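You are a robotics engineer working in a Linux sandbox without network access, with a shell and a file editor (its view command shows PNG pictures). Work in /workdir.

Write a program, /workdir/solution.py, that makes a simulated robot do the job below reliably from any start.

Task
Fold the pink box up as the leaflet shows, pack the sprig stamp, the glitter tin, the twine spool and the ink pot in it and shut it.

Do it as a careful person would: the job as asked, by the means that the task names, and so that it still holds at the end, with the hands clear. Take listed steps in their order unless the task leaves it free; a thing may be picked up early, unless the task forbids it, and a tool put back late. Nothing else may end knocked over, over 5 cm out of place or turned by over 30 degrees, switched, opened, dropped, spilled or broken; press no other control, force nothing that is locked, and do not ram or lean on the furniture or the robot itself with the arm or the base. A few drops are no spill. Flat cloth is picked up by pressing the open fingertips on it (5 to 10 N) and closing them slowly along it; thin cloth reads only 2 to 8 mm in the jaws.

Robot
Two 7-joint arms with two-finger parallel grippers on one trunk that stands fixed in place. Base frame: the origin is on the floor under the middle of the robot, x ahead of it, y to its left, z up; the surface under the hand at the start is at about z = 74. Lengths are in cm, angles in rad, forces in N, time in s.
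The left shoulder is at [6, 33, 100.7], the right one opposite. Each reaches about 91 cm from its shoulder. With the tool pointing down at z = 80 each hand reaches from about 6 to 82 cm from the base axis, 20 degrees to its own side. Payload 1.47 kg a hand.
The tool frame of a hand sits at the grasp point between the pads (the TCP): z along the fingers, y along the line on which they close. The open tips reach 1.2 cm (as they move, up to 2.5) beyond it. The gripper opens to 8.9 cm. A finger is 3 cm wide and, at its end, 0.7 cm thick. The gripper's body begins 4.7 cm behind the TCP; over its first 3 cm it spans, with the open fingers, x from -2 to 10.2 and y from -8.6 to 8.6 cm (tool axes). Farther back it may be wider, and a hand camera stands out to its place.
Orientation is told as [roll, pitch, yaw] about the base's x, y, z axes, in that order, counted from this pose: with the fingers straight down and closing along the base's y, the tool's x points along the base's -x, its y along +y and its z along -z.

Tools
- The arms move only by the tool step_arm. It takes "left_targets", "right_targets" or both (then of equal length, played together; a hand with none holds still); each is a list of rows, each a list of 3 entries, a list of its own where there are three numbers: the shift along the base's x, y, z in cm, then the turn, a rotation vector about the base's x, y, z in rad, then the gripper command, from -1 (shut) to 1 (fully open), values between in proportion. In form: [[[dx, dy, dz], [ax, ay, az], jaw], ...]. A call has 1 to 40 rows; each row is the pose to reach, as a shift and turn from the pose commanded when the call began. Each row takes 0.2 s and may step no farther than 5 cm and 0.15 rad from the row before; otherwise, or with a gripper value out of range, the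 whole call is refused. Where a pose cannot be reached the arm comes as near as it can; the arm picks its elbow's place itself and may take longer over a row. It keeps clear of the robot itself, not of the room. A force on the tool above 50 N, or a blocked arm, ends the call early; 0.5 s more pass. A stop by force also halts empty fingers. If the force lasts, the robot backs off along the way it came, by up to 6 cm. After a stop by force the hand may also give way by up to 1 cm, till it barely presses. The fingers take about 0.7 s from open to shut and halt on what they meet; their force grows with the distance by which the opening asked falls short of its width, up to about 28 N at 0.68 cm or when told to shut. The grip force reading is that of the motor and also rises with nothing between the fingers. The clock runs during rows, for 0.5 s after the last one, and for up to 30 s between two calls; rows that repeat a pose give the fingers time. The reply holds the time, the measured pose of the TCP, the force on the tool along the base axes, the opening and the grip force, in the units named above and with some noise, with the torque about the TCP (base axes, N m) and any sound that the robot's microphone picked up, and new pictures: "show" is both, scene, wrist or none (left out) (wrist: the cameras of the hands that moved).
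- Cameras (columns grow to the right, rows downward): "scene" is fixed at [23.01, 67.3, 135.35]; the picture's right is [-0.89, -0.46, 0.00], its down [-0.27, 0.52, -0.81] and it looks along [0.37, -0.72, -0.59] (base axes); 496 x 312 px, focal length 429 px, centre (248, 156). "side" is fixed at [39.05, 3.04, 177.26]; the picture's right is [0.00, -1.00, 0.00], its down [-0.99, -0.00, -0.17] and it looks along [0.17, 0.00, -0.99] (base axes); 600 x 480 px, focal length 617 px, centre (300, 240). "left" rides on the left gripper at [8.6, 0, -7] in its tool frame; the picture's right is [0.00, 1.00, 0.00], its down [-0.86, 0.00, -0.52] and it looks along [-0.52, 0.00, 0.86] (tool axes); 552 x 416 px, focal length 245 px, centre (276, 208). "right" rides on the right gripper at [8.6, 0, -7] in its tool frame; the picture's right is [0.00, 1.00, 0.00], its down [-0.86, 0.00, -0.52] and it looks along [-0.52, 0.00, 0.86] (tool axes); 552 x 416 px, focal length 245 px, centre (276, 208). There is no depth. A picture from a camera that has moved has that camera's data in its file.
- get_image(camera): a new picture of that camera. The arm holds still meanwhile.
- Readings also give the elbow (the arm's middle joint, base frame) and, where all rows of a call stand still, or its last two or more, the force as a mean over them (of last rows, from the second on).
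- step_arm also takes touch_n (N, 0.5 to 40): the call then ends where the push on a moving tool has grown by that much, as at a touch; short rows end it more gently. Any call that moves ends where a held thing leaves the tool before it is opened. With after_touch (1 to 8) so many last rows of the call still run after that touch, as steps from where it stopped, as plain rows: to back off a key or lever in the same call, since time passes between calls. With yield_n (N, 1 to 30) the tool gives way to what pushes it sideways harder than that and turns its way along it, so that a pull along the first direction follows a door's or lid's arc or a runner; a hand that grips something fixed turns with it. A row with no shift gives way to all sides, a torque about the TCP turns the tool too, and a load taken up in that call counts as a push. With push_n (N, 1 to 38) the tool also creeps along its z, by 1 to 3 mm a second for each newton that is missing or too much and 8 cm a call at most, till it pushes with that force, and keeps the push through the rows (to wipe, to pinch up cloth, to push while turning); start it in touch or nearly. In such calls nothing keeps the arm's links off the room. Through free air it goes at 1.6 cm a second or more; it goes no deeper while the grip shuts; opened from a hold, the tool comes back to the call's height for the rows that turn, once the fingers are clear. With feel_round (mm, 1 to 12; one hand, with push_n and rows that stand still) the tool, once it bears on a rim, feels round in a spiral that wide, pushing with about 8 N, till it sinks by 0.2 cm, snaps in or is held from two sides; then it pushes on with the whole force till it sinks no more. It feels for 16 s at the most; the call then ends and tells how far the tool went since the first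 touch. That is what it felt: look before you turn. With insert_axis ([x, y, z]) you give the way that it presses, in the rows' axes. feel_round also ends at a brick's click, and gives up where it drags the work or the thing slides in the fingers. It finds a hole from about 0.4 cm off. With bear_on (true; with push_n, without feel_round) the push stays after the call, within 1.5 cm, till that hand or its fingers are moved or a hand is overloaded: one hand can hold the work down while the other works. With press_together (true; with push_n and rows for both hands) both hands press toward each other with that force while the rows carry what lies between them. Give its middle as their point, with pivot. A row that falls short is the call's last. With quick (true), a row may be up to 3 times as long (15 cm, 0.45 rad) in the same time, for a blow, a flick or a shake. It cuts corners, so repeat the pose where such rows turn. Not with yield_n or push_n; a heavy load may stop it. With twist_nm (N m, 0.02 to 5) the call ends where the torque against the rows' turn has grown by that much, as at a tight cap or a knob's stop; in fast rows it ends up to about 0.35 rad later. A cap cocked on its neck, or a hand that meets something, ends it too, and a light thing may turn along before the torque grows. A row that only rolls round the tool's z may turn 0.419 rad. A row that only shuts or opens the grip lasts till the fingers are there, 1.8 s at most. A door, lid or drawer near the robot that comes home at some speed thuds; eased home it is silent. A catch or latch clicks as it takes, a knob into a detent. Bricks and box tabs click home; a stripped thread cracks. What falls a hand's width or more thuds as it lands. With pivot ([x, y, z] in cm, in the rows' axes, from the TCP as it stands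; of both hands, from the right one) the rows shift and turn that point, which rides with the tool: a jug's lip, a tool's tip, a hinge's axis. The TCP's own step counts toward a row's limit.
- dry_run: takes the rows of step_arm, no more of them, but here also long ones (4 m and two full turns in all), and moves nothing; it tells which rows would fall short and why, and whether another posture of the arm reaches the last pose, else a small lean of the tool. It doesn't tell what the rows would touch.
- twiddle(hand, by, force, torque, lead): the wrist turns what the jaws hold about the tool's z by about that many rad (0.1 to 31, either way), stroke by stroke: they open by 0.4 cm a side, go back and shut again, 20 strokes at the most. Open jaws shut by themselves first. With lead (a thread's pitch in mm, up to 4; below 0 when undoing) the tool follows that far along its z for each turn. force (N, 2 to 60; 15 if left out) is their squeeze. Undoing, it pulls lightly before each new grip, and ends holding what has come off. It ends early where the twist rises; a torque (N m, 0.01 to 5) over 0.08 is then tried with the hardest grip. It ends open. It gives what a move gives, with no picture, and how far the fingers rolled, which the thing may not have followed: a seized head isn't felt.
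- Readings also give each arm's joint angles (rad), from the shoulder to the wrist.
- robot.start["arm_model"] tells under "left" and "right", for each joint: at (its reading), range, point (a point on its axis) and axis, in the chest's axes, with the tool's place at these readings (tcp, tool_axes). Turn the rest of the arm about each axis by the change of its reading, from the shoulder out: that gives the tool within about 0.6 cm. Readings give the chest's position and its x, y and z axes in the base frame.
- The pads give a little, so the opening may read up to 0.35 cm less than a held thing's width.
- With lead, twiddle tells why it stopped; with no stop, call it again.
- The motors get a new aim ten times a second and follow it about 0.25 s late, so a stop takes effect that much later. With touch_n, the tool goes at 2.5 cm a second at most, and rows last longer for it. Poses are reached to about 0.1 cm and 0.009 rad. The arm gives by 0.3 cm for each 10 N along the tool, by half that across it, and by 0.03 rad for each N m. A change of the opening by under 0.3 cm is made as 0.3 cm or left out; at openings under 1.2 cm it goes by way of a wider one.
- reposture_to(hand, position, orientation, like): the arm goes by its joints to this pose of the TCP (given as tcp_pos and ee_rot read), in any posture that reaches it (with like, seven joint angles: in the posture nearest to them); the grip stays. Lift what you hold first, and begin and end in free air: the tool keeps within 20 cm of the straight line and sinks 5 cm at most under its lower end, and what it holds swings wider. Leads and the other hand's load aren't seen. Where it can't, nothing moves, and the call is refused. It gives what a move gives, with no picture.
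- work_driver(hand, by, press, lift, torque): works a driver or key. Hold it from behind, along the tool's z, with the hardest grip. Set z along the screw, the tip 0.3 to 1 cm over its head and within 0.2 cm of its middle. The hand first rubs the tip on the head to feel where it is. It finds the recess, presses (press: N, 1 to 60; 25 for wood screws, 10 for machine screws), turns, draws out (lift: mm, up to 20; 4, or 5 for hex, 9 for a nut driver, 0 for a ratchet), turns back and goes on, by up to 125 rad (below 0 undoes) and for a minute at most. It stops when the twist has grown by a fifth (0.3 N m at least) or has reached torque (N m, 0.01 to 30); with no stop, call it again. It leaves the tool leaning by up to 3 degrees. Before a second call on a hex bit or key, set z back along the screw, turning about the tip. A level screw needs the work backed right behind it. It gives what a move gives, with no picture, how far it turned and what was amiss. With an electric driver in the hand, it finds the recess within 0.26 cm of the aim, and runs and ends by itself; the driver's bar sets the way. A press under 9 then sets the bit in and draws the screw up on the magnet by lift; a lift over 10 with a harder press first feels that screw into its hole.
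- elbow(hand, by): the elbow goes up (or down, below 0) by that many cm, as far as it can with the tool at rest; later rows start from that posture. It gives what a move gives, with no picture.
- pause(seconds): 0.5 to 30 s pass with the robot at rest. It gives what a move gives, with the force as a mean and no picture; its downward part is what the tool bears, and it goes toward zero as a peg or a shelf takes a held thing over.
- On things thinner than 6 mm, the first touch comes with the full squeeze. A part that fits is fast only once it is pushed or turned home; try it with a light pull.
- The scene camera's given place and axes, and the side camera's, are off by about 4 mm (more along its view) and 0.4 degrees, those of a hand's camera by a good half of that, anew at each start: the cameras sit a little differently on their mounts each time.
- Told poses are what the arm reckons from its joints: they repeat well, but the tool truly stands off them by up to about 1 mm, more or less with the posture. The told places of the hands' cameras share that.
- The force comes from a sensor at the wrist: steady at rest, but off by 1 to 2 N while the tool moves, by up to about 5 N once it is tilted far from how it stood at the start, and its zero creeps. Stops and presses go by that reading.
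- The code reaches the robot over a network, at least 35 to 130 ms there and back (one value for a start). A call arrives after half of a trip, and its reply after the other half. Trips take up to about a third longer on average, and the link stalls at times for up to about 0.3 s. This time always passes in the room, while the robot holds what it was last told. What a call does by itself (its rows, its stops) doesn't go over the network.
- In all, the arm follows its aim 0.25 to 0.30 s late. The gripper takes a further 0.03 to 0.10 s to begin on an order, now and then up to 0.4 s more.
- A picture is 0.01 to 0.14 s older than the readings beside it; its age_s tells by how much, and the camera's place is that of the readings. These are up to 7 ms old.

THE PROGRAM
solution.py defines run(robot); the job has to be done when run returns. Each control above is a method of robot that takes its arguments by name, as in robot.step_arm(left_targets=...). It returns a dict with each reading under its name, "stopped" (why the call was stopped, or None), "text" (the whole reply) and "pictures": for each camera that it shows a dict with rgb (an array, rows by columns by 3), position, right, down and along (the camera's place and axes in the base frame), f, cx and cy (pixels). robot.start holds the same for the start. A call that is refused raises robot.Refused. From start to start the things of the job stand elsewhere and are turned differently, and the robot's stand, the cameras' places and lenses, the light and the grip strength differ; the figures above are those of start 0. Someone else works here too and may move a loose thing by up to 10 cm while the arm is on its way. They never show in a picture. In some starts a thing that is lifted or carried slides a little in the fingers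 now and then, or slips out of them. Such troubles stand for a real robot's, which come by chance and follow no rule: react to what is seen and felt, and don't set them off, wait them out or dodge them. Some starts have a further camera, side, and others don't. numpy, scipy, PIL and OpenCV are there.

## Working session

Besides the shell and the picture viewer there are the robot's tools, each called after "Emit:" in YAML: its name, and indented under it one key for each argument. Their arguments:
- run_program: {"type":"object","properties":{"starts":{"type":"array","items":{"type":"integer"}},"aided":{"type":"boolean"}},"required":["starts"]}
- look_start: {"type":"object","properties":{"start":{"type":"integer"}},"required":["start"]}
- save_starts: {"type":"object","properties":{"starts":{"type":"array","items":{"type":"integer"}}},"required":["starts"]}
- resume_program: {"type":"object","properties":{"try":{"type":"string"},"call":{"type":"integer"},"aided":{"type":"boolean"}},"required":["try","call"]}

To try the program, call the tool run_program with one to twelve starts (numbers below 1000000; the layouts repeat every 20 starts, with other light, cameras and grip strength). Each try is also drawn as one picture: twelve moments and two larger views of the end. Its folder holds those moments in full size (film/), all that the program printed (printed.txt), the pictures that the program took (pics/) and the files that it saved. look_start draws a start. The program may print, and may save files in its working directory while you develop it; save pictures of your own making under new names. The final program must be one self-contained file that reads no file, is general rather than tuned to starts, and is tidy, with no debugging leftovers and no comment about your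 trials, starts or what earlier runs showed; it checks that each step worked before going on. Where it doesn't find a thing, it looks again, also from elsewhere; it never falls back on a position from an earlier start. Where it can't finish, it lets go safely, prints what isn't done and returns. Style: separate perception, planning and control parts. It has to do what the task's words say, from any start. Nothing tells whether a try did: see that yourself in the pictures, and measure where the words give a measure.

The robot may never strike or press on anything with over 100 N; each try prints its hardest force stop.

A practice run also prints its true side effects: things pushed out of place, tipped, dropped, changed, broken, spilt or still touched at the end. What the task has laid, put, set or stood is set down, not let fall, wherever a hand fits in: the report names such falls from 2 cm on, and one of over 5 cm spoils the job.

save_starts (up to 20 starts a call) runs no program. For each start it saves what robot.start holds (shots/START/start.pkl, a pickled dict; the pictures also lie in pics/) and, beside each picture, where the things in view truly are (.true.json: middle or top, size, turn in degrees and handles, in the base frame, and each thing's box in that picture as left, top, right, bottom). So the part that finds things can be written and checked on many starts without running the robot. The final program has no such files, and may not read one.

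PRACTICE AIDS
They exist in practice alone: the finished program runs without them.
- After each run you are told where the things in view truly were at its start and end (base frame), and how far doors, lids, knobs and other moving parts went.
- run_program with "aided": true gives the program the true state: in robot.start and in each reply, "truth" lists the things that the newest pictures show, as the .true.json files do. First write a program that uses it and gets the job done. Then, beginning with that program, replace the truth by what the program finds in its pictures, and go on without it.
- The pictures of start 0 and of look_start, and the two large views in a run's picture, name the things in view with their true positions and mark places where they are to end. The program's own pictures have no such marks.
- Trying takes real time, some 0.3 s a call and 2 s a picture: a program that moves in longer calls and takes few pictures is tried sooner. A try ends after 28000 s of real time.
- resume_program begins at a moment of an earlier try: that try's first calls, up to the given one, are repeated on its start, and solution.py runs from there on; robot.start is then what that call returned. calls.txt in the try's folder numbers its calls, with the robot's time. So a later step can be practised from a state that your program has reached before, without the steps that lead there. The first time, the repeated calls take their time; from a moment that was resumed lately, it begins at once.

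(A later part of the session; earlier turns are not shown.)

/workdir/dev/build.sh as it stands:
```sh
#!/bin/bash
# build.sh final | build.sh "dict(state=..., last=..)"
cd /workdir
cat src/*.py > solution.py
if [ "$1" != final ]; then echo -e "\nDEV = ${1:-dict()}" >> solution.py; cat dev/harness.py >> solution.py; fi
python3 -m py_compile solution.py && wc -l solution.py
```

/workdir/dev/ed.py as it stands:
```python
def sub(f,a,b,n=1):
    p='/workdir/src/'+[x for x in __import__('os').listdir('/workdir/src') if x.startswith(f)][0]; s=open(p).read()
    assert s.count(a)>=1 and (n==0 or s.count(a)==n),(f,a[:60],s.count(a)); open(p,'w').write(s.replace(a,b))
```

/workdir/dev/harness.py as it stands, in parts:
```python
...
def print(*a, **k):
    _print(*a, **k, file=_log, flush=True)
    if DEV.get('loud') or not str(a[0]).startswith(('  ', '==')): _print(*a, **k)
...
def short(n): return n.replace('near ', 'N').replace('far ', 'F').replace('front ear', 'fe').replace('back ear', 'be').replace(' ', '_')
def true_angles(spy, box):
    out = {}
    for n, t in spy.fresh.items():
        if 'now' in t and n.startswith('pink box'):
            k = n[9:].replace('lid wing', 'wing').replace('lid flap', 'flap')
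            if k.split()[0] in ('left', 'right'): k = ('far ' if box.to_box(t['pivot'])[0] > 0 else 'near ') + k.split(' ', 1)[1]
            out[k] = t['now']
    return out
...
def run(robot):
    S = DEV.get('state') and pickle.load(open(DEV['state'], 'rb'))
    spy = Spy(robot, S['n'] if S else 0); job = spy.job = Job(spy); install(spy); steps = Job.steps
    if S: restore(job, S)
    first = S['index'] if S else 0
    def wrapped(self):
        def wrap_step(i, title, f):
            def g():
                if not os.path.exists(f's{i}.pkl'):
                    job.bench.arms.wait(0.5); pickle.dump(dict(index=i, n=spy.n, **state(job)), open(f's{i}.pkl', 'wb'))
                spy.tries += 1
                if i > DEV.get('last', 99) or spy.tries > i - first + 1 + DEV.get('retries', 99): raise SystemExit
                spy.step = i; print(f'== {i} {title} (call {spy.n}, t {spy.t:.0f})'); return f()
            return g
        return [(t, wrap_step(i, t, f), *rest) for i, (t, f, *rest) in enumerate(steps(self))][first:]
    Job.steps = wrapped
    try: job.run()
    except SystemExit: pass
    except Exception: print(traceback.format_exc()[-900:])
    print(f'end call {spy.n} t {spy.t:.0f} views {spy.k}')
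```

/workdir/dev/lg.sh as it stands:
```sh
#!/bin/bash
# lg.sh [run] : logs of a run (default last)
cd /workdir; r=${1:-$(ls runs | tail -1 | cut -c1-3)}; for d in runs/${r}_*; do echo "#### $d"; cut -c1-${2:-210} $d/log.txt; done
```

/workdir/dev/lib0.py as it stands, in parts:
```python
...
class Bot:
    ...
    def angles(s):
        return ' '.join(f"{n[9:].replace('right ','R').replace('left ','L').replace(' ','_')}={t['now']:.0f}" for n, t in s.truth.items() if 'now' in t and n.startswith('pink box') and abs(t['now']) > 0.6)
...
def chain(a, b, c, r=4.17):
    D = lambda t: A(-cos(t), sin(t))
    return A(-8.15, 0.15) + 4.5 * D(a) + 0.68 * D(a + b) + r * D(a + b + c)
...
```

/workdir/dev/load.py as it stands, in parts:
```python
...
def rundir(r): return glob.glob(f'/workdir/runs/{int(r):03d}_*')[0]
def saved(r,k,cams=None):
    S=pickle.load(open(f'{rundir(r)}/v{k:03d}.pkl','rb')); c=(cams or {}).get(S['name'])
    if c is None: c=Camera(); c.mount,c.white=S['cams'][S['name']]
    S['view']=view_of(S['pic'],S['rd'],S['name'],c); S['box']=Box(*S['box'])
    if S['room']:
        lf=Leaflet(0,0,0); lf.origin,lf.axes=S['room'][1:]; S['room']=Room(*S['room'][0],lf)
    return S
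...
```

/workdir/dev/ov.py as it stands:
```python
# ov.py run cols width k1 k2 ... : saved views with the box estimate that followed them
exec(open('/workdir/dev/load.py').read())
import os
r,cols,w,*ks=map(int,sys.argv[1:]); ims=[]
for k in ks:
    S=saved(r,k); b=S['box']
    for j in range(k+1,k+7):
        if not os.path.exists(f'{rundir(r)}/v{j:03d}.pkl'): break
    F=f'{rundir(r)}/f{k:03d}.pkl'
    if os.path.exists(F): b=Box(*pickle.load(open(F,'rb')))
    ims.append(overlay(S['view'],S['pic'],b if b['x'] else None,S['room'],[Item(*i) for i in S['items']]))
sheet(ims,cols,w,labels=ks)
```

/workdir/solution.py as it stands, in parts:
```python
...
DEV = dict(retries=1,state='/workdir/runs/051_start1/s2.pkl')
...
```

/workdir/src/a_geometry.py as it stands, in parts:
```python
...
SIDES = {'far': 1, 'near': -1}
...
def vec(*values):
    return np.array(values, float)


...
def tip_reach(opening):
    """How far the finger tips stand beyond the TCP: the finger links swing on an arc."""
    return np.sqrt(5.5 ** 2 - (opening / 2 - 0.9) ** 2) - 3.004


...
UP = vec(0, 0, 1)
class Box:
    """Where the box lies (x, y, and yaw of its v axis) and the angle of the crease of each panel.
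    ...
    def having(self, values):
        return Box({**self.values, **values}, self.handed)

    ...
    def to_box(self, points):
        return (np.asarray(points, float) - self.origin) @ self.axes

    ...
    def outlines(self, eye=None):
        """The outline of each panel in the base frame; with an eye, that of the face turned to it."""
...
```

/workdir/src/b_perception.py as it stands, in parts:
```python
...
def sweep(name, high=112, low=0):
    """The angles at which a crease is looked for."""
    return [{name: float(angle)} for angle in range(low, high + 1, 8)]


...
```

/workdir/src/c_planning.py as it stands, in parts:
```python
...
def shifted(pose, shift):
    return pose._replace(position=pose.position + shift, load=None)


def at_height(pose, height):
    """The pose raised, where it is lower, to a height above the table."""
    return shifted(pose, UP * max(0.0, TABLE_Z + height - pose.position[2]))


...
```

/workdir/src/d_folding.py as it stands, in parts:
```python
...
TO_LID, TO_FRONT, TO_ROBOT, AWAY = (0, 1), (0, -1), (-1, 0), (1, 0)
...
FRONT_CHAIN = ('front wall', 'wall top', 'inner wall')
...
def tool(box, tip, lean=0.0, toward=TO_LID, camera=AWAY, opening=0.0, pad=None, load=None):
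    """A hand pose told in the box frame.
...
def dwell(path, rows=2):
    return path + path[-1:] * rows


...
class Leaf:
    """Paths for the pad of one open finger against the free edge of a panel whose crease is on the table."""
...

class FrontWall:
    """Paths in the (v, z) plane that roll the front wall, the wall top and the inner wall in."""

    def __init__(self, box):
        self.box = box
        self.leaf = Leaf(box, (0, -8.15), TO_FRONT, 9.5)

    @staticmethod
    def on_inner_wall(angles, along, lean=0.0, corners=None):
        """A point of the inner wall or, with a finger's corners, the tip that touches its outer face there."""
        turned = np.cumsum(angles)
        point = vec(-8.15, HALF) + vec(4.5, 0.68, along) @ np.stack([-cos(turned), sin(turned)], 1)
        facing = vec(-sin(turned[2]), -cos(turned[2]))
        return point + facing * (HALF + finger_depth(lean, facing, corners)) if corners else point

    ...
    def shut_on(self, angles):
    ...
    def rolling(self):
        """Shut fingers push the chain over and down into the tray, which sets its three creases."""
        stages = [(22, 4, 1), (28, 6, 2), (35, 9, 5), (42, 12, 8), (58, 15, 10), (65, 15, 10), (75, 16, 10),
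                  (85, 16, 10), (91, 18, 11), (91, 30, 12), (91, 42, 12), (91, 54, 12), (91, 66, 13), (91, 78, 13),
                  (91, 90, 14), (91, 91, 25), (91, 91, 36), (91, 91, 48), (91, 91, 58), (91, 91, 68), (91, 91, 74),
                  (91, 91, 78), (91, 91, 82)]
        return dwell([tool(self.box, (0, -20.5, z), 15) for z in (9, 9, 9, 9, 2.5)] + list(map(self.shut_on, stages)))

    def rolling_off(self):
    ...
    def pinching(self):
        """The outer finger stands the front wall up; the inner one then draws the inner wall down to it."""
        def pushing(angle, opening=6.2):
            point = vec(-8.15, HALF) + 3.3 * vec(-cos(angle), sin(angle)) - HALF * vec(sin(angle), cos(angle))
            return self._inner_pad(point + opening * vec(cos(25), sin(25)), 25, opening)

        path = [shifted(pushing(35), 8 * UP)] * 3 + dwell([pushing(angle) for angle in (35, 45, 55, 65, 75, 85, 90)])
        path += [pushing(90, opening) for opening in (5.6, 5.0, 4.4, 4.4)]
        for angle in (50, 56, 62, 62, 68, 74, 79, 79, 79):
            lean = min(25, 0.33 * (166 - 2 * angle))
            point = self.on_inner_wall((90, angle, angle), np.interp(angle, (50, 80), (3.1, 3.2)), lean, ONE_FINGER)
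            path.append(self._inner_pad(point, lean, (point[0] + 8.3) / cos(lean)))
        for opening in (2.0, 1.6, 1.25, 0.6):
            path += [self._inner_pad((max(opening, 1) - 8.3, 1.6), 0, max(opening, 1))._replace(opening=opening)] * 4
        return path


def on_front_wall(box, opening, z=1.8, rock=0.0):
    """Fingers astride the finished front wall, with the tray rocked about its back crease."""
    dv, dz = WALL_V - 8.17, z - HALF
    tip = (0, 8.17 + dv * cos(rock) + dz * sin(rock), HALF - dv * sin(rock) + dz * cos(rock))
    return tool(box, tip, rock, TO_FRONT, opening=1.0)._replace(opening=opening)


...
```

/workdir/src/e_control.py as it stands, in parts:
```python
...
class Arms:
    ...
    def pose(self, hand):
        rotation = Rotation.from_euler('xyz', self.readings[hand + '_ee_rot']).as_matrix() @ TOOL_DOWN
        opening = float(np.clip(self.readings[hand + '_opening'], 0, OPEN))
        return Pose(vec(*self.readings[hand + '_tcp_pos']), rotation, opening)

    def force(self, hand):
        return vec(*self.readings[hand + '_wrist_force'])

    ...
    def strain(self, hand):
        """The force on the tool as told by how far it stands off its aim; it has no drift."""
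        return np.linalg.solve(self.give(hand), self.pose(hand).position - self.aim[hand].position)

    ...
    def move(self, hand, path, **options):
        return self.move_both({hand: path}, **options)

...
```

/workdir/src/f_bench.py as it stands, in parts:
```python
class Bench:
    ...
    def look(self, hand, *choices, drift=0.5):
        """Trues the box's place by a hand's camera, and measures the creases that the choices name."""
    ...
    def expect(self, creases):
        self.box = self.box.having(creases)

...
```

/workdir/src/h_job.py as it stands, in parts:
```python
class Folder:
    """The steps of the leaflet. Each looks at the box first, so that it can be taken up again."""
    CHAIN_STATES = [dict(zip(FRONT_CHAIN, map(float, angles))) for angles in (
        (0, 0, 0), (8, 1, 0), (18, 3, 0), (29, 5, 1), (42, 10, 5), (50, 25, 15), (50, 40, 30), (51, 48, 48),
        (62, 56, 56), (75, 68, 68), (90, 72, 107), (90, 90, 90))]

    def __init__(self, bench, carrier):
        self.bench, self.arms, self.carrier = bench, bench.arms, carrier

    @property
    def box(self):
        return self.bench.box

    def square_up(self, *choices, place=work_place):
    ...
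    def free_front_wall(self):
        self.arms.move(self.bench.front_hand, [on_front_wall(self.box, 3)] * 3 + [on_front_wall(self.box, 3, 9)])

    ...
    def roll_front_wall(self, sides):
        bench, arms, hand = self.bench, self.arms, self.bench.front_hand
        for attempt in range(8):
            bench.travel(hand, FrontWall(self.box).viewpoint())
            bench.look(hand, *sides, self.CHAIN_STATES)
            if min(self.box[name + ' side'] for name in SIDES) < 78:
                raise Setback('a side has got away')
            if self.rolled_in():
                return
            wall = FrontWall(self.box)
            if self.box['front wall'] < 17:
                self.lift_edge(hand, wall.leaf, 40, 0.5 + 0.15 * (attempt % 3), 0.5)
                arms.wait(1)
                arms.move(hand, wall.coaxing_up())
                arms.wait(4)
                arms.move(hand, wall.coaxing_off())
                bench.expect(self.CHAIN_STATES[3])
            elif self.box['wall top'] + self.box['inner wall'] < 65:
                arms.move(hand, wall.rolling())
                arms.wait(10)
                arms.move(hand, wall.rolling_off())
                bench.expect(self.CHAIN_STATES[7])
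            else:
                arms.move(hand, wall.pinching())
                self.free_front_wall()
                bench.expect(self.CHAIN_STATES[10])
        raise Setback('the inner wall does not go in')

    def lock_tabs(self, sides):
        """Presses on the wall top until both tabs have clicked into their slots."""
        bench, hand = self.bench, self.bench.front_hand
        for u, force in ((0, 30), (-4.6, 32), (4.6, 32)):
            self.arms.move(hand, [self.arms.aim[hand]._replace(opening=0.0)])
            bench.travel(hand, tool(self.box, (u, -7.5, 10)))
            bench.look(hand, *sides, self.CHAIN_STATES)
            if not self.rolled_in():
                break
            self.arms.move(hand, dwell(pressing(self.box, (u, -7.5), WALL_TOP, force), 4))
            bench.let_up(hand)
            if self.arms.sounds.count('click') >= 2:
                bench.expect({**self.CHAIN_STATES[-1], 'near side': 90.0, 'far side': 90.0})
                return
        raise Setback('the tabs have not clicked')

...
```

Emit:
resume_program:
  try: "051_start1"
  call: 118
  aided: true

```text
start 1: the program ran to its end; ended at 667 s after 132 calls; force stops 0; side effects: none; picture: runs/052_start1/film.png
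truly, at the start (base frame, cm): pink box middle [50.2, 6.5, 74.1], turned 174.0 degrees; sprig stamp middle [46.7, -33.4, 75.1], turned 28.0 degrees; pink box inside top [50.2, 6.4, 74.3], turned 174.0 degrees; glitter tin middle [70.8, 35.1, 75.0], turned -50.0 degrees; twine spool middle [65.7, -11.8, 75.0], turned -30.0 degrees; ink pot middle [83.6, 27.0, 75.0], turned -155.0 degrees; pink box left lid wing middle [57.9, -15.0, 74.1], turned to 0.0 degrees (shut 90.0, open 0.0); pink box lid flap middle [47.1, -23.1, 74.1], turned to 0.0 degrees (shut 90.0, open 0.0); pink box lid middle [48.1, -13.7, 74.1], turned to 0.0 degrees (shut 90.0, open 0.0); pink box right front ear middle [40.5, 18.3, 74.1], turned to -0.0 degrees (shut 90.0, open 0.0); pink box inner wall middle [51.9, 22.0, 74.1], turned to 0.0 degrees (shut 90.0, open 0.0); pink box left back ear middle [60.0, -4.9, 74.1], turned to 0.0 degrees (shut 90.0, open 0.0); pink box wall top middle [51.6, 19.5, 74.1], turned to -0.0 degrees (shut 90.0, open 0.0); pink box front wall middle [51.3, 16.9, 74.1], turned to -0.0 degrees (shut 90.0, open 0.0); pink box back wall middle [49.1, -3.8, 74.1], turned to -0.0 degrees (shut 90.0, open 0.0); pink box right lid wing middle [38.2, -12.9, 74.1], turned to 0.0 degrees (shut 90.0, open 0.0)
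truly, at the end (base frame, cm): pink box middle [52.5, 6.4, 74.2], turned 179.0 degrees; sprig stamp middle [46.9, -42.5, 75.1], turned 27.0 degrees; pink box inside top [52.5, 6.2, 74.3], turned 179.0 degrees; glitter tin middle [70.8, 35.1, 75.0], turned -50.0 degrees; twine spool middle [65.5, -37.2, 75.0], turned -30.0 degrees; ink pot middle [83.6, 27.0, 75.0], turned -155.0 degrees; pink box right front ear middle [45.0, 14.4, 77.7], turned to 89.1 degrees (shut 90.0, open 0.0); pink box inner wall middle [52.7, 18.1, 78.0], turned to 33.3 degrees (shut 90.0, open 0.0); pink box wall top middle [52.8, 18.9, 75.7], turned to 66.4 degrees (shut 90.0, open 0.0); pink box lid flap middle [51.8, -23.4, 74.2], turned to 0.0 degrees (shut 90.0, open 0.0); pink box right lid wing middle [42.1, -14.0, 74.2], turned to 0.1 degrees (shut 90.0, open 0.0); pink box front wall middle [52.7, 16.7, 74.7], turned to 14.9 degrees (shut 90.0, open 0.0); pink box right side middle [42.5, 6.6, 76.0], turned to 53.7 degrees (shut 90.0, open 0.0); pink box lid middle [52.0, -13.9, 74.2], turned to -0.2 degrees (shut 90.0, open 0.0); pink box left front ear middle [60.3, 14.1, 77.7], turned to 89.1 degrees (shut 90.0, open 0.0); pink box right back ear middle [44.4, -1.3, 77.5], turned to 89.7 degrees (shut 90.0, open 0.0)
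truly, parts that move: pink box left lid wing turns from 90 (shut) to 0 (open) degrees: 0 at the start, 0 to 0.1 on the way, 0.1 at the end; pink box lid flap turns from 90 (shut) to 0 (open) degrees: 0 at the start, 0 to 0 on the way, 0 at the end; pink box lid turns from 90 (shut) to 0 (open) degrees: 0 at the start, -0.2 to 0 on the way, -0.2 at the end; pink box right front ear turns from 90 (shut) to 0 (open) degrees: -0 at the start, -0 to 150.4 on the way, 89.1 at the end; pink box inner wall turns from 90 (shut) to 0 (open) degrees: 0 at the start, -1.5 to 59.4 on the way, 33.3 at the end; pink box left back ear turns from 90 (shut) to 0 (open) degrees: 0 at the start, 0 to 150.7 on the way, 89.1 at the end; pink box wall top turns from 90 (shut) to 0 (open) degrees: -0 at the start, -0 to 113.5 on the way, 66.4 at the end; pink box front wall turns from 90 (shut) to 0 (open) degrees: -0 at the start, -0.1 to 89.3 on the way, 14.9 at the end
Could not raise the sides and roll the front wall in yet: a side has got away
Could not raise the sides and roll the front wall in yet: the inner wall does not go in
end call 250 t 667 views 29
```

```bash
cd /workdir; dev/lg.sh
```

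```text
#### runs/052_start1
== 2 raise the sides and roll the front wall in (call 119, t 278)
   [121] left hand out of reach, approached as far as the arm can: row 1
   [122] reposture left [ 0.2  -0.33 -0.04  1.97  0.03  1.63 -2.81] 
  survey v2 box [51.9  6.9] 267.7 err uv [0.11 0.06] yaw -0.3 front_wall=-1/0 wall_top=-3/0 inner_wall=4/-0 Fside=0/? Nside=-3/0
  look v3 c126 L ag 0.99 sd 0.05 err uv [-0.09  0.21] yaw -0.1 
  look v4 c129 F ag 1.00 sd 0.05 err uv [-0.07 -0.21] yaw -0.5 Fside=1/0 ±1
  look v5 c134 F ag 0.99 sd 0.04 err uv [-0.06 -0.05] yaw -0.0 Nside=1/0 ±1
  look v6 c140 L ag 0.99 sd 0.08 err uv [-0.11  0.21] yaw -0.5 Fside=57/53 Nside=93/91 ±1 ±2
  look v7 c144 F ag 0.99 sd 0.04 err uv [-0.01 -0.17] yaw -0.6 Fside=53/52 ±1
  look v8 c149 F ag 0.98 sd 0.04 err uv [-0.03  0.02] yaw -0.4 front_wall=2/0 wall_top=-5/-0 inner_wall=4/-0 Fside=87/92 Nside=92/92 Nbe=89/97 ±0 ±1 ±2 ±7 ±8
  look v9 c158 F ag 0.98 sd 0.09 err uv [-0.07 -0.  ] yaw -0.8 front_wall=15/12 wall_top=15/31 inner_wall=14/1 Fside=92/92 Nside=94/92 ±10 ±1 ±2 ±7 ±7
  look v10 c167 F ag 0.98 sd 0.09 err uv [-0.05  0.03] yaw -0.9 front_wall=19/16 wall_top=22/31 inner_wall=7/1 Fside=92/92 Nside=94/92 ±10 ±1 ±2 ±8 ±8
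  look v11 c172 F ag 0.99 sd 0.24 err uv [0.02 0.14] yaw -0.3 front_wall=48/51 wall_top=47/58 inner_wall=44/33 Fside=87/92 Nside=92/92 ±0 ±1 ±4 ±6 ±8
  look v12 c177 F ag 0.93 sd 0.08 err uv [-0.05 -3.  ] yaw -1.1 front_wall=79/34 wall_top=72/54 inner_wall=107/26 Fside=55/54 Nside=60/54 ±1 ±5 ±4 ±10 ±10
Could not raise the sides and roll the front wall in yet: a side has got away
== 2 raise the sides and roll the front wall in (call 179, t 443)
  survey v14 box [52.  3.] 267.3 err uv [0.16 0.08] yaw -0.7 front_wall=30/34 wall_top=51/54 inner_wall=34/26 Fside=53/? Nside=52/54
  look v15 c184 F ag 0.98 sd 0.03 err uv [0.13 0.13] yaw -0.8 inner_wall=34/26
  survey v17 box [52.2  6.4] 269.2 err uv [0.08 0.16] yaw -0.8 front_wall=30/34 wall_top=55/54 inner_wall=31/26 Fside=52/? Nside=52/54
  look v18 c191 L ag 0.99 sd 0.04 err uv [-0.23  0.21] yaw -0.1 
  look v19 c194 F ag 0.99 sd 0.04 err uv [-0.12 -0.07] yaw -0.7 Nside=55/54 ±1
  look v20 c200 L ag 0.99 sd 0.07 err uv [-0.09  0.15] yaw -1.0 Fside=59/53 Nside=92/91 ±1 ±2
  look v21 c204 F ag 0.99 sd 0.05 err uv [ 0.05 -0.44] yaw -0.9 Fside=55/53 ±1
  look v22 c209 F ag 0.98 sd 0.08 err uv [0.01 0.03] yaw -0.7 front_wall=34/34 wall_top=48/51 inner_wall=29/26 Fside=88/92 Nside=93/92 Nbe=89/99 ±0 ±1 ±1 ±4 ±4
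  look v23 c214 F ag 0.96 sd 0.10 err uv [ 0.03 -0.04] yaw -0.0 front_wall=24/22 wall_top=36/62 inner_wall=24/33 Fside=88/92 Nside=93/92 Nbe=89/100 ±0 ±1 ±3 ±8 ±6
  look v24 c219 F ag 0.97 sd 0.09 err uv [0.03 0.03] yaw -0.1 front_wall=29/22 wall_top=34/62 inner_wall=53/33 Fside=88/92 Nside=92/92 Nbe=89/99 ±0 ±1 ±2 ±9 ±7
  look v25 c224 F ag 0.96 sd 0.23 err uv [-0.04 -0.49] yaw -0.3 front_wall=33/20 wall_top=69/63 inner_wall=67/33 Fside=88/92 Nside=92/92 Nbe=89/100 ±0 ±1 ±5 ±8 ±10
  look v26 c229 F ag 0.95 sd 0.36 err uv [-0.1  -1.11] yaw -0.6 front_wall=39/19 wall_top=38/64 inner_wall=15/33 Fside=94/92 Nside=94/92 Nbe=89/100 ±10 ±1 ±6 ±7 ±10
  look v27 c234 F ag 0.96 sd 0.38 err uv [-0.08 -1.34] yaw -0.7 front_wall=45/19 wall_top=24/64 inner_wall=13/33 Fside=94/92 Nside=94/92 Nbe=89/100 ±10 ±1 ±6 ±7 ±6
  look v28 c239 F ag 0.97 sd 0.37 err uv [-0.09 -1.4 ] yaw -0.7 front_wall=47/19 wall_top=59/64 inner_wall=65/33 Fside=94/92 Nside=94/92 Nbe=89/100 ±10 ±1 ±6 ±9 ±10
  look v29 c244 F ag 0.95 sd 0.42 err uv [-0.12 -1.37] yaw -1.0 front_wall=46/15 wall_top=26/66 inner_wall=15/33 Fside=95/92 Nside=94/92 Nbe=89/101 ±10 ±1 ±6 ±10 ±10
Could not raise the sides and roll the front wall in yet: the inner wall does not go in
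   [248] stopped in row 7 (right hand): the held thing left the tool; the commanded pose is now the measured one
end call 250 t 667 views 29
```

```bash
cd /workdir; grep -l "def front_pinch" dev/*.py; f=$(grep -l "def front_pinch" dev/*.py | tail -1); awk '/^def (front_up|front_roll3|front_pinch|chain|front_)/{p=1} /^def /&&!/^def (front_up|front_roll3|front_pinch|chain)/{p=0} p' $f | cut -c1-220; python3 dev/ov.py 52 3 520 9 10 11 12 22 23
```

```text
dev/lib0.py
def chain(a, b, c, r=4.17):
    D = lambda t: A(-cos(t), sin(t))
    return A(-8.15, 0.15) + 4.5 * D(a) + 0.68 * D(a + b) + r * D(a + b + c)
def front_up(l):
    F = l.F; s = Leaf(l, F, (0, -8.15), (0, -1), 9.5, X)
    s.come(); l.refit(F)
    s.lift(40, 0.4, 0.6, 0.7); l.wait(1)
    s.go([s.P(10.3, 5), s.P(10.3, 1), s.P(10.3, 0.4)])
    def way(a):
        b, c = 0.8 * a, 0.6 * a; t = a + b + c
        e = chain(a, b, c, 4.3) - A(0, 1.0) if t <= 90 else chain(a, b, c, 3.3)
        return s.P(-8.15 - e[0] + 0.15 * sin(t) - 0.3 * max(0, 1 - t / 90), max(0.3, e[1]))
    s.go([way(a) for a in (0, 3, 6, 10, 14, 18, 22, 26, 30, 35, 40, 40, 40)]); s.st('way'); l.wait(4)
    s.go([way(a) for a in (30, 22)] + [s.P(10.3, 4.5), s.P(11.5, 9)]); l.look(F)
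def front_roll3(l):
    F, L, b, f = l.F, l.L, l.b, l.f
    l.go(F, [shut_pose(l, (-20.5, 9), 15)] * 4 + [shut_pose(l, (-20.5, 2.5), 15)])
    def st(t): print(t, 'Q', l.tip(F), 'f', np.round(f.M.T @ b.force(F), 1), 'L', np.round(f.M.T @ b.force(L), 1), extra(b.last))
    ph = lambda t: np.interp(t, (0, 60, 150, 200, 240), (15, 15, 15, 12, 0))
    def W(*s):
        t = sum(s)
        Q = chain(*s, 4.3) + A(-1.37 - 0.15 * sin(t) + 2 * sin(15), -2.0) if t < 70 else shut_on(*s, ph(t))
        return shut_pose(l, Q, ph(t))
    for seg in (((22, 4, 1), (28, 6, 2), (35, 9, 5), (42, 12, 8), (58, 15, 10), (65, 15, 10)), ((75, 16, 10), (85, 16, 10), (91, 18, 11), (91, 30, 12), (91, 42, 12)),
                ((91, 54, 12), (91, 66, 13), (91, 78, 13), (91, 90, 14)), ((91, 91, 25), (91, 91, 36), (91, 91, 48)), ((91, 91, 58), (91, 91, 68)), ((91, 91, 74), (91, 91, 78)), ((91, 91, 82),), ((91, 91, 86),), ((91, 91
        l.go(F, [W(*s) for s in list(seg) + list(seg[-1:]) * 2]); st(str(seg[-1])); l.look(F, 'b%d' % sum(seg[-1]))
        if 'click' in extra(b.last): break
    l.go(F, [W(91, 91, 80), shut_pose(l, (-4, 2)), shut_pose(l, (-4, 8), 10), shut_pose(l, (-10, 10), 10)]); l.look(F)
    release(l, L, 8); l.look(F, 'end')
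def front_pinch(l):
    F, L, b, f = l.F, l.L, l.b, l.f
    def st(t):
        print(t, 'B', l.tip(F, (0, -1, 0)), 'w', b.last[F + '_opening'], 'f', np.round(f.M.T @ b.force(F), 1), 'grip', b.last[F + '_grasp_force'], 'L', np.round(f.M.T @ b.force(L), 1), extra(b.last))
    def push(a, w=6.2, rho=3.3):
        P = A(-8.15, 0.15) + rho * A(-cos(a), sin(a)) + 0.15 * A(-sin(a), -cos(a))
        return tilt_pose(l, P + w * A(cos(25), sin(25)), 25, w)
    def up(p, dz): return (p[0] + A(0, 0, dz), p[1], p[2])
    l.go(F, [up(push(35), 8)] * 3 + [push(35)] + [push(a) for a in (45, 55, 65, 75, 85, 90, 90, 90)]); st('pushed'); l.look(F, 'p')
    def down(bb, c):
        phi = min(25, 0.33 * max(0, 166 - bb - c)); P = on_inner(90, bb, c, phi, np.interp(bb + c, (100, 160), (3.1, 3.2)))
        return tilt_pose(l, P, phi, (P[0] + 8.3) / cos(phi))
    l.go(F, [push(90, w) for w in (5.6, 5.0, 4.4, 4.4)])
    for seg in (((50, 50), (56, 56), (62, 62)), ((68, 68), (74, 74), (79, 79))):
        l.go(F, [down(*s) for s in seg + seg[-1:] * 3]); st(str(seg[-1])); l.look(F, 'c%d' % seg[-1][0])
    for w in (2.0, 1.6, 1.25, 0.6):
        l.go(F, [tilt_pose(l, (-8.3 + max(w, 1), 1.6), 0, max(w, 1))[:2] + (jaw_of(w),)] * 4); st(str(w)); l.look(F, 'd%d' % (10 * w))
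        if 'click' in extra(b.last): break
    p = b.cmd[F]; l.go(F, [(None, None, jaw_of(3))] * 4 + [(p[0] + A(0, 0, 7), None, None)]); l.look(F, 'e')
```

View /workdir/v/m.png

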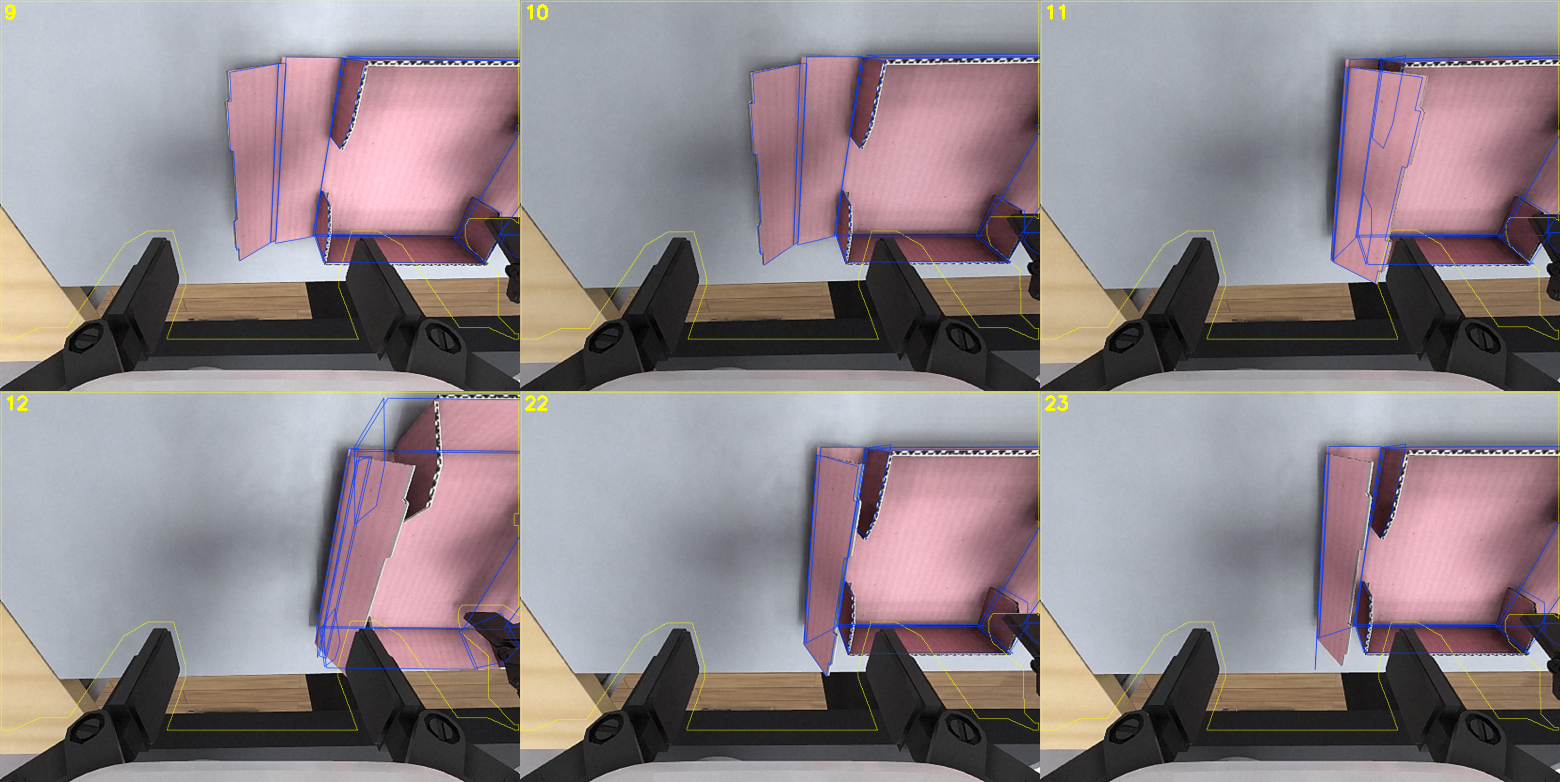

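```bash
cd /workdir
python3 - <<'E'
exec(open('/workdir/dev/ed.py').read())
sub('d','''        self.leaf = Leaf(box, (0, -8.15), TO_FRONT, 9.5)
''','''        self.leaf = Leaf(box, (0, -8.15), TO_FRONT, 9.5)
        self.angles = [max(0.0, box[name]) for name in FRONT_CHAIN]
        self.edge_height = self.on_inner_wall(self.angles, 4.3)[1]
        self.curl = self.angles[1] + self.angles[2]
''')
sub('d','''        stages = [(22, 4, 1), (28, 6, 2), (35, 9, 5), (42, 12, 8), (58, 15, 10), (65, 15, 10), (75, 16, 10),
                  (85, 16, 10), (91, 18, 11), (91, 30, 12), (91, 42, 12), (91, 54, 12), (91, 66, 13), (91, 78, 13),
                  (91, 90, 14), (91, 91, 25), (91, 91, 36), (91, 91, 48), (91, 91, 58), (91, 91, 68), (91, 91, 74),
                  (91, 91, 78), (91, 91, 82)]
        return dwell([tool(self.box, (0, -20.5, z), 15) for z in (9, 9, 9, 9, 2.5)] + list(map(self.shut_on, stages)))
''','''        wall, top, inner = self.angles
        strained = vec(min(1.5 * top + 12, 91), min(1.3 * inner + 9, 60))
        stages = [(angle, *(vec(top, inner) + (strained - (top, inner)) * np.clip((angle - wall) / 25, 0, 1)))
                  for angle in np.arange(wall - 7, 91, 7)]
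        stages += [(91, angle, strained[1]) for angle in np.arange(strained[0], 91, 12)]
        stages += [(91, 91, angle) for angle in (*np.arange(strained[1], 70, 11), 74, 78, 82)]
        path = [self.shut_on(stage) for stage in stages]
        outside = shifted(path[0], self.box.axes @ (0, -3, 0))
        return dwell([at_height(outside, 12)] * 4 + [outside] + path)
''')
sub('d','''        path = [shifted(pushing(35), 8 * UP)] * 3 + dwell([pushing(angle) for angle in (35, 45, 55, 65, 75, 85, 90)])
''','''        angles = np.linspace(np.clip(self.angles[0] - 10, 15, 75), 90, 7)
        path = [pushing(angle, opening) for angle, opening in zip(angles, np.linspace(7.4, 6.2, 7))]
        outside = shifted(path[0], self.box.axes @ (0, -1.8, 0))
        path = [shifted(outside, 8 * UP)] * 3 + [outside] + dwell(path)
''')
sub('h','''    CHAIN_STATES = [dict(zip(FRONT_CHAIN, map(float, angles))) for angles in (
        (0, 0, 0), (8, 1, 0), (18, 3, 0), (29, 5, 1), (42, 10, 5), (50, 25, 15), (50, 40, 30), (51, 48, 48),
        (62, 56, 56), (75, 68, 68), (90, 72, 107), (90, 90, 90))]
''','''    CHAIN_STATES = [chain(wall, curl, curl) for wall in range(0, 91, 10) for curl in range(0, 91, 9)]
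''')
sub('d','''class FrontWall:''','''def chain(*angles):
    return dict(zip(FRONT_CHAIN, map(float, angles)))


class FrontWall:''')
sub('h','''            bench.look(hand, *sides, self.CHAIN_STATES)
            if min(''','''            bench.look(hand, *sides, self.CHAIN_STATES, drift=0.2)
            if min(''')
sub('h',"            if self.box['front wall'] < 17:","            if wall.edge_height < 2.8 and wall.curl < 75:")
sub('h',"40, 0.5 + 0.15 * (attempt % 3), 0.5)","40, 0.45 + 0.15 * (attempt % 3), 0.5)")
sub('h',"bench.expect(self.CHAIN_STATES[3])","bench.expect(chain(25, 10, 2))")
sub('h',"elif self.box['wall top'] + self.box['inner wall'] < 65:","elif wall.curl < 75:")
sub('h',"bench.expect(self.CHAIN_STATES[7])","bench.expect(chain(51, 50, 45))")
sub('h',"bench.expect(self.CHAIN_STATES[10])","bench.expect(chain(90, 80, 100))")
sub('h',"{**self.CHAIN_STATES[-1], 'near side'","{**chain(90, 90, 90), 'near side'")
E
cat > dev/t3.py <<'E'
exec(open('/workdir/dev/load.py').read())
for k in (8,9,10,11,22,23,24,25,26,29):
    S=saved(52,k); b=Box(*pickle.load(open(f'{rundir(52)}/f{8 if k<12 else 22:03d}.pkl','rb'))).having(chain(30,30,30))
    class B(Bench):
        def __init__(s): s.room=S['room']; s.box=b; s.eyes=s
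        def view(s,h): return S['view']
    t=time.time(); f=B().look('left',*[sweep(n+' side',96) for n in SIDES],Folder.CHAIN_STATES,drift=.2)
    print(k,np.array([f.box[n] for n in FRONT_CHAIN]).round(),[S['truth'].get('pink box '+n,{}).get('now') for n in FRONT_CHAIN],round(f.agreement,3),round(time.time()-t,1))
E
python3 dev/t3.py
cat > dev/plot.py <<'E'
exec(open('/workdir/dev/load.py').read())
def side_plot(box,paths,v0=-24,v1=4,z1=14,k=22,chains=()):
    im=np.full((int((z1+1)*k),int((v1-v0)*k),3),255,np.uint8)
    def P(p): q=box.to_box(p); return np.stack([(q[...,1]-v0)*k,(z1-q[...,2])*k],-1).round().astype(np.int32)
    for b in [box]+[box.having(c) for c in chains]:
        for n,o in b.outlines().items():
            if 'ear' not in n and 'side' not in n and 'wing' not in n: cv2.polylines(im,[P(o)],True,(230,60,120),2)
    for i,p in enumerate(paths):
        c=(0,int(200*i/len(paths)),int(255-255*i/len(paths)))
        for s in (-1,1):
            t=tip_reach(p.opening); h=p.opening/2
            q=np.array([(0,s*h,t-2),(0,s*h,t),(0,s*(h+.7),t),(0,s*(h+.7),t-.85),(0,s*(h+1.37),t-.85),(0,s*(h+1.37),t-2)])
            cv2.polylines(im,[P(q@p.rotation.T+p.position)],False,c,1,cv2.LINE_AA)
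    return im
if __name__=='__main__':
    b=Box(dict(x=50,y=7,yaw=270)); rows=[]
    for r in ([(29,5,1),(16,31,1),(40,40,30)],[(51,48,48),(22,62,33),(75,68,68)]):
        rows.append(np.hstack([side_plot(x,(FrontWall(x).rolling() if r[0][0]==29 else FrontWall(x).pinching()),-23,0) for x in (b.having(chain(*c)) for c in r)]))
    Image.fromarray(np.vstack(rows)).save('/workdir/v/m.png')
E
python3 dev/plot.py
```

```text
8 [ 1.  5. -5.] [0.0, -0.0, -0.0] 0.984 0.3
9 [14. 17. 15.] [11.9, 30.8, 1.2] 0.979 0.3
10 [18. 17. 15.] [15.8, 30.9, 1.4] 0.985 0.3
11 [51. 50. 40.] [50.7, 57.7, 33.4] 0.983 0.3
22 [36. 35. 41.] [33.9, 51.0, 26.1] 0.976 0.3
23 [23. 50. 44.] [21.8, 62.3, 33.3] 0.977 0.3
24 [24. 51. 43.] [21.8, 62.3, 33.3] 0.973 0.3
25 [22. 65. 29.] [20.5, 62.7, 33.3] 0.975 0.3
26 [21. 54. 41.] [18.8, 64.3, 33.3] 0.977 0.3
29 [22. 29. 31.] [14.9, 66.4, 33.3] 0.964 0.3
```

View /workdir/v/m.png

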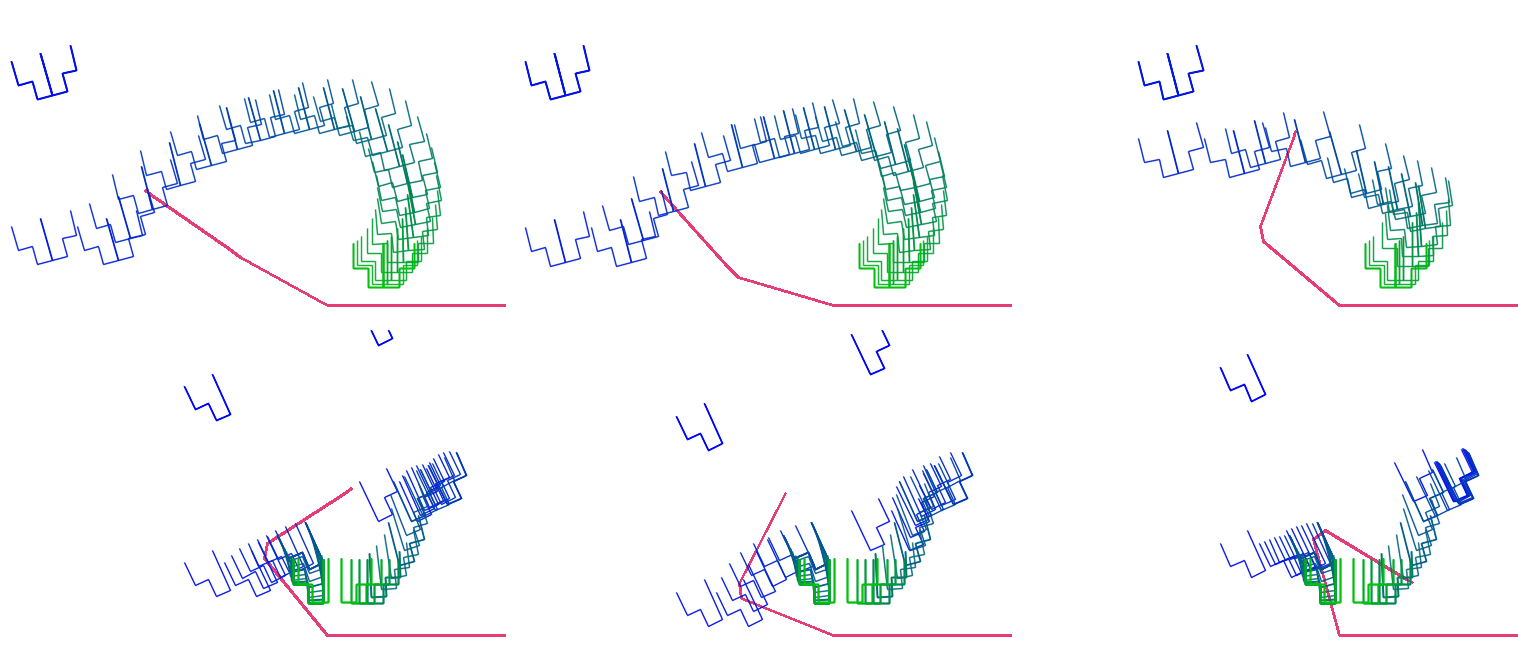

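```bash
cd /workdir; python3 - <<'E'
exec(open('/workdir/dev/ed.py').read())
sub('d',"np.linspace(7.4, 6.2, 7)","np.linspace(8.4, 6.2, 7)")
E
dev/build.sh "dict(retries=1,state='/workdir/runs/051_start1/s2.pkl')"
```

```text
2066 solution.py
```

Emit:
resume_program:
  try: "051_start1"
  call: 118
  aided: true

```text
start 1: the program ran to its end; ended at 558 s after 99 calls; force stops 0; side effects: none; picture: runs/053_start1/film.png
truly, at the start (base frame, cm): pink box middle [50.2, 6.5, 74.1], turned 174.0 degrees; sprig stamp middle [46.7, -33.4, 75.1], turned 28.0 degrees; pink box inside top [50.2, 6.4, 74.3], turned 174.0 degrees; glitter tin middle [70.8, 35.1, 75.0], turned -50.0 degrees; twine spool middle [65.7, -11.8, 75.0], turned -30.0 degrees; ink pot middle [83.6, 27.0, 75.0], turned -155.0 degrees; pink box left lid wing middle [57.9, -15.0, 74.1], turned to 0.0 degrees (shut 90.0, open 0.0); pink box lid flap middle [47.1, -23.1, 74.1], turned to 0.0 degrees (shut 90.0, open 0.0); pink box lid middle [48.1, -13.7, 74.1], turned to 0.0 degrees (shut 90.0, open 0.0); pink box right front ear middle [40.5, 18.3, 74.1], turned to -0.0 degrees (shut 90.0, open 0.0); pink box inner wall middle [51.9, 22.0, 74.1], turned to 0.0 degrees (shut 90.0, open 0.0); pink box left back ear middle [60.0, -4.9, 74.1], turned to 0.0 degrees (shut 90.0, open 0.0); pink box wall top middle [51.6, 19.5, 74.1], turned to -0.0 degrees (shut 90.0, open 0.0); pink box front wall middle [51.3, 16.9, 74.1], turned to -0.0 degrees (shut 90.0, open 0.0); pink box back wall middle [49.1, -3.8, 74.1], turned to -0.0 degrees (shut 90.0, open 0.0); pink box right lid wing middle [38.2, -12.9, 74.1], turned to 0.0 degrees (shut 90.0, open 0.0)
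truly, at the end (base frame, cm): pink box middle [52.1, 7.4, 74.2], turned 178.0 degrees; sprig stamp middle [46.9, -42.5, 75.1], turned 27.0 degrees; pink box inside top [52.1, 7.2, 74.3], turned 178.0 degrees; glitter tin middle [70.8, 35.1, 75.0], turned -50.0 degrees; twine spool middle [65.5, -37.2, 75.0], turned -30.0 degrees; ink pot middle [83.6, 27.0, 75.0], turned -155.0 degrees; pink box right front ear middle [44.6, 15.3, 77.6], turned to 92.3 degrees (shut 90.0, open 0.0); pink box inner wall middle [52.3, 17.2, 78.9], turned to 68.5 degrees (shut 90.0, open 0.0); pink box wall top middle [52.4, 19.0, 77.4], turned to 38.7 degrees (shut 90.0, open 0.0); pink box lid flap middle [51.2, -22.4, 74.2], turned to 0.0 degrees (shut 90.0, open 0.0); pink box front wall middle [52.3, 17.2, 75.6], turned to 40.4 degrees (shut 90.0, open 0.0); pink box right lid wing middle [41.6, -13.0, 74.2], turned to 0.0 degrees (shut 90.0, open 0.0); pink box right side middle [42.1, 7.6, 76.0], turned to 54.1 degrees (shut 90.0, open 0.0); pink box left front ear middle [60.0, 14.8, 77.7], turned to 92.3 degrees (shut 90.0, open 0.0); pink box lid middle [51.5, -13.0, 74.1], turned to -0.0 degrees (shut 90.0, open 0.0); pink box right back ear middle [43.8, -1.0, 77.4], turned to 72.3 degrees (shut 90.0, open 0.0)
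truly, parts that move: pink box left lid wing turns from 90 (shut) to 0 (open) degrees: 0 at the start, 0 to 0 on the way, 0 at the end; pink box lid flap turns from 90 (shut) to 0 (open) degrees: 0 at the start, 0 to 0 on the way, 0 at the end; pink box lid turns from 90 (shut) to 0 (open) degrees: 0 at the start, 0 to 0 on the way, -0 at the end; pink box right front ear turns from 90 (shut) to 0 (open) degrees: -0 at the start, -0 to 105.4 on the way, 92.3 at the end; pink box inner wall turns from 90 (shut) to 0 (open) degrees: 0 at the start, 0 to 119.7 on the way, 68.5 at the end; pink box left back ear turns from 90 (shut) to 0 (open) degrees: 0 at the start, 0 to 91.2 on the way, 79.4 at the end; pink box wall top turns from 90 (shut) to 0 (open) degrees: -0 at the start, -0 to 70.5 on the way, 38.7 at the end; pink box front wall turns from 90 (shut) to 0 (open) degrees: -0 at the start, -0 to 90.6 on the way, 40.4 at the end
Could not raise the sides and roll the front wall in yet: the inner wall does not go in
Could not raise the sides and roll the front wall in yet: the right hand found nothing to press on
end call 217 t 558 views 23
```

```bash
cd /workdir; dev/lg.sh
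```

```text
#### runs/053_start1
== 2 raise the sides and roll the front wall in (call 119, t 278)
   [121] left hand out of reach, approached as far as the arm can: row 1
   [122] reposture left [ 0.2  -0.33 -0.04  1.97  0.03  1.63 -2.81] 
  survey v2 box [51.9  6.9] 267.7 err uv [0.11 0.06] yaw -0.3 front_wall=-1/0 wall_top=-3/0 inner_wall=4/-0 Fside=0/? Nside=-3/0
  look v3 c126 L ag 0.99 sd 0.05 err uv [-0.08  0.24] yaw -0.1 
  look v4 c129 F ag 1.00 sd 0.05 err uv [-0.06 -0.21] yaw -0.5 Fside=1/0 ±1
  look v5 c134 F ag 0.99 sd 0.04 err uv [-0.11 -0.06] yaw -0.9 Nside=1/0 ±1
  look v6 c140 L ag 0.99 sd 0.07 err uv [-0.12  0.1 ] yaw -0.2 Fside=56/52 Nside=91/90 ±1 ±3
  look v7 c144 F ag 0.99 sd 0.05 err uv [ 0.08 -0.18] yaw -0.1 Fside=55/52 ±1
  look v8 c149 F ag 0.98 sd 0.04 err uv [-0.04  0.07] yaw -0.2 front_wall=2/0 wall_top=-6/-0 inner_wall=5/-0 Fside=87/92 Nside=92/92 ±0 ±1 ±2 ±7 ±8
  look v9 c158 F ag 0.98 sd 0.07 err uv [-0.03 -0.04] yaw -0.2 front_wall=29/27 wall_top=8/9 inner_wall=1/1 Fside=90/92 Nside=92/92 ±10 ±1 ±2 ±7 ±7
  look v10 c163 F ag 0.98 sd 0.17 err uv [-0.13 -0.02] yaw -0.2 front_wall=51/51 wall_top=49/40 inner_wall=44/54 Fside=92/92 Nside=94/92 ±10 ±1 ±2 ±6 ±7
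   [164] stopped in row 30 (left hand): the held thing left the tool; the commanded pose is now the measured one
  look v11 c168 F ag 0.98 sd 0.18 err uv [-0.11  0.04] yaw -0.1 front_wall=51/52 wall_top=64/40 inner_wall=36/62 Fside=92/92 Nside=94/92 ±10 ±1 ±3 ±6 ±7
  look v12 c173 F ag 0.98 sd 0.16 err uv [-0.08  0.08] yaw -0.3 front_wall=53/52 wall_top=48/40 inner_wall=53/66 Fside=92/92 Nside=93/92 ±10 ±1 ±2 ±7 ±7
  look v13 c178 F ag 0.98 sd 0.16 err uv [-0.08  0.16] yaw -0.6 front_wall=55/52 wall_top=50/40 inner_wall=45/68 Fside=97/92 Fbe=90/83 Nside=92/92 Nbe=89/83 ±10 ±1 ±2 ±7 ±8
  look v14 c183 F ag 0.98 sd 0.18 err uv [-0.07  0.44] yaw -0.3 front_wall=53/52 wall_top=29/40 inner_wall=58/69 Fside=97/92 Fbe=90/81 Nside=89/92 Nbe=89/79 ±10 ±2 ±2 ±6 ±6
   [184] stopped in row 33 (left hand): the held thing left the tool; the commanded pose is now the measured one
  look v15 c188 F ag 0.98 sd 0.18 err uv [0.03 0.15] yaw -0.3 front_wall=54/52 wall_top=58/40 inner_wall=35/70 Fside=87/91 Fbe=90/83 Nside=90/92 Nbe=89/81 ±0 ±1 ±2 ±7 ±8
Could not raise the sides and roll the front wall in yet: the inner wall does not go in
== 2 raise the sides and roll the front wall in (call 193, t 492)
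  survey v17 box [52.2  7.2] 266.5 err uv [0.11 0.12] yaw -0.5 front_wall=43/48 wall_top=48/36 inner_wall=50/63 Fside=54/? Nside=55/56 Nbe=89/73
  look v18 c198 F ag 0.98 sd 0.02 err uv [-0.13  0.12] yaw -0.2 wall_top=48/36 inner_wall=50/63
  survey v20 box [52.1  7.2] 268.1 err uv [0.04 0.2 ] yaw 0.1 front_wall=34/41 wall_top=54/40 inner_wall=53/70 Fside=49/? Nside=53/53 Nbe=89/73
  look v21 c205 L ag 0.97 sd 0.05 err uv [-0.36  0.39] yaw 1.5 inner_wall=53/70 Fbe=90/79 Nbe=89/73
  look v22 c208 F ag 0.99 sd 0.04 err uv [-0.18  0.07] yaw 0.0 front_wall=34/41 wall_top=54/40 inner_wall=53/70 Fbe=90/79 Nside=55/53 Nbe=89/73 ±1
  look v23 c214 L ag 0.99 sd 0.07 err uv [-0.05  0.17] yaw -0.3 wall_top=54/45 inner_wall=53/88 Fside=59/53 Ffe=89/96 Fbe=90/79 Nside=88/87 Nfe=90/101 Nbe=89/73 ±1 ±2
Could not raise the sides and roll the front wall in yet: the right hand found nothing to press on
end call 217 t 558 views 23
```

```bash
cd /workdir; python3 - <<'E'
p='/workdir/dev/harness.py'; s=open(p).read()
s=s.replace("    first = S['index'] if S else 0\n","""    if S and 'index' not in S:
        job.bench.box = Box(*pickle.load(open(DEV['state'][:-8] + 'f' + DEV['state'][-7:], 'rb'))); spy.step = -1
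    if DEV.get('snippet'):
        try: exec(open(DEV['snippet']).read(), dict(globals(), job=job, spy=spy, bench=job.bench, arms=job.bench.arms, folder=job.folder, F=job.bench.front_hand, L=job.bench.lid_hand))
        except Exception: print(traceback.format_exc()[-900:])
        if 'then' not in DEV: return
    first = DEV.get('then', S['index'] if S and 'index' in S else 0)
""")
open(p,'w').write(s)
E
cat > dev/x.py <<'E'
def st(t):
    b=bench.box; p=arms.pose(F); print('  ',t,'tip',b.to_box(p.position+p.rotation[:,2]*tip_reach(p.opening)),'w',round(p.opening,2),'strain',arms.strain(F)@b.axes,'f',arms.force(F)@b.axes,'grip',arms.readings[F+'_grasp_force'])
def tr():
    spy.fresh={}; bench.eyes.view(F); print('   ',{short(k):v for k,v in true_angles(spy,bench.box).items() if 'wall' in k})
wall=FrontWall(bench.box); arms.move(F,wall.pinching()); st('pinched'); tr()
for f,z in ((8,1.6),(16,1.55),(24,1.5),(30,1.4),(34,1.3),(34,1.1)):
    arms.move(F,[tool(bench.box,(0,-7.8,z),opening=1.0,load=(0,0,f))._replace(opening=0.6)]*3); st(f); tr()
    if 'click' in arms.sounds: break
arms.move(F,[on_front_wall(bench.box,0.6,1.3)]*2)
folder.free_front_wall(); tr()
E
dev/build.sh "dict(state='/workdir/runs/053_start1/v010.pkl',snippet='/workdir/dev/x.py')"
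```

```text
2072 solution.py
```

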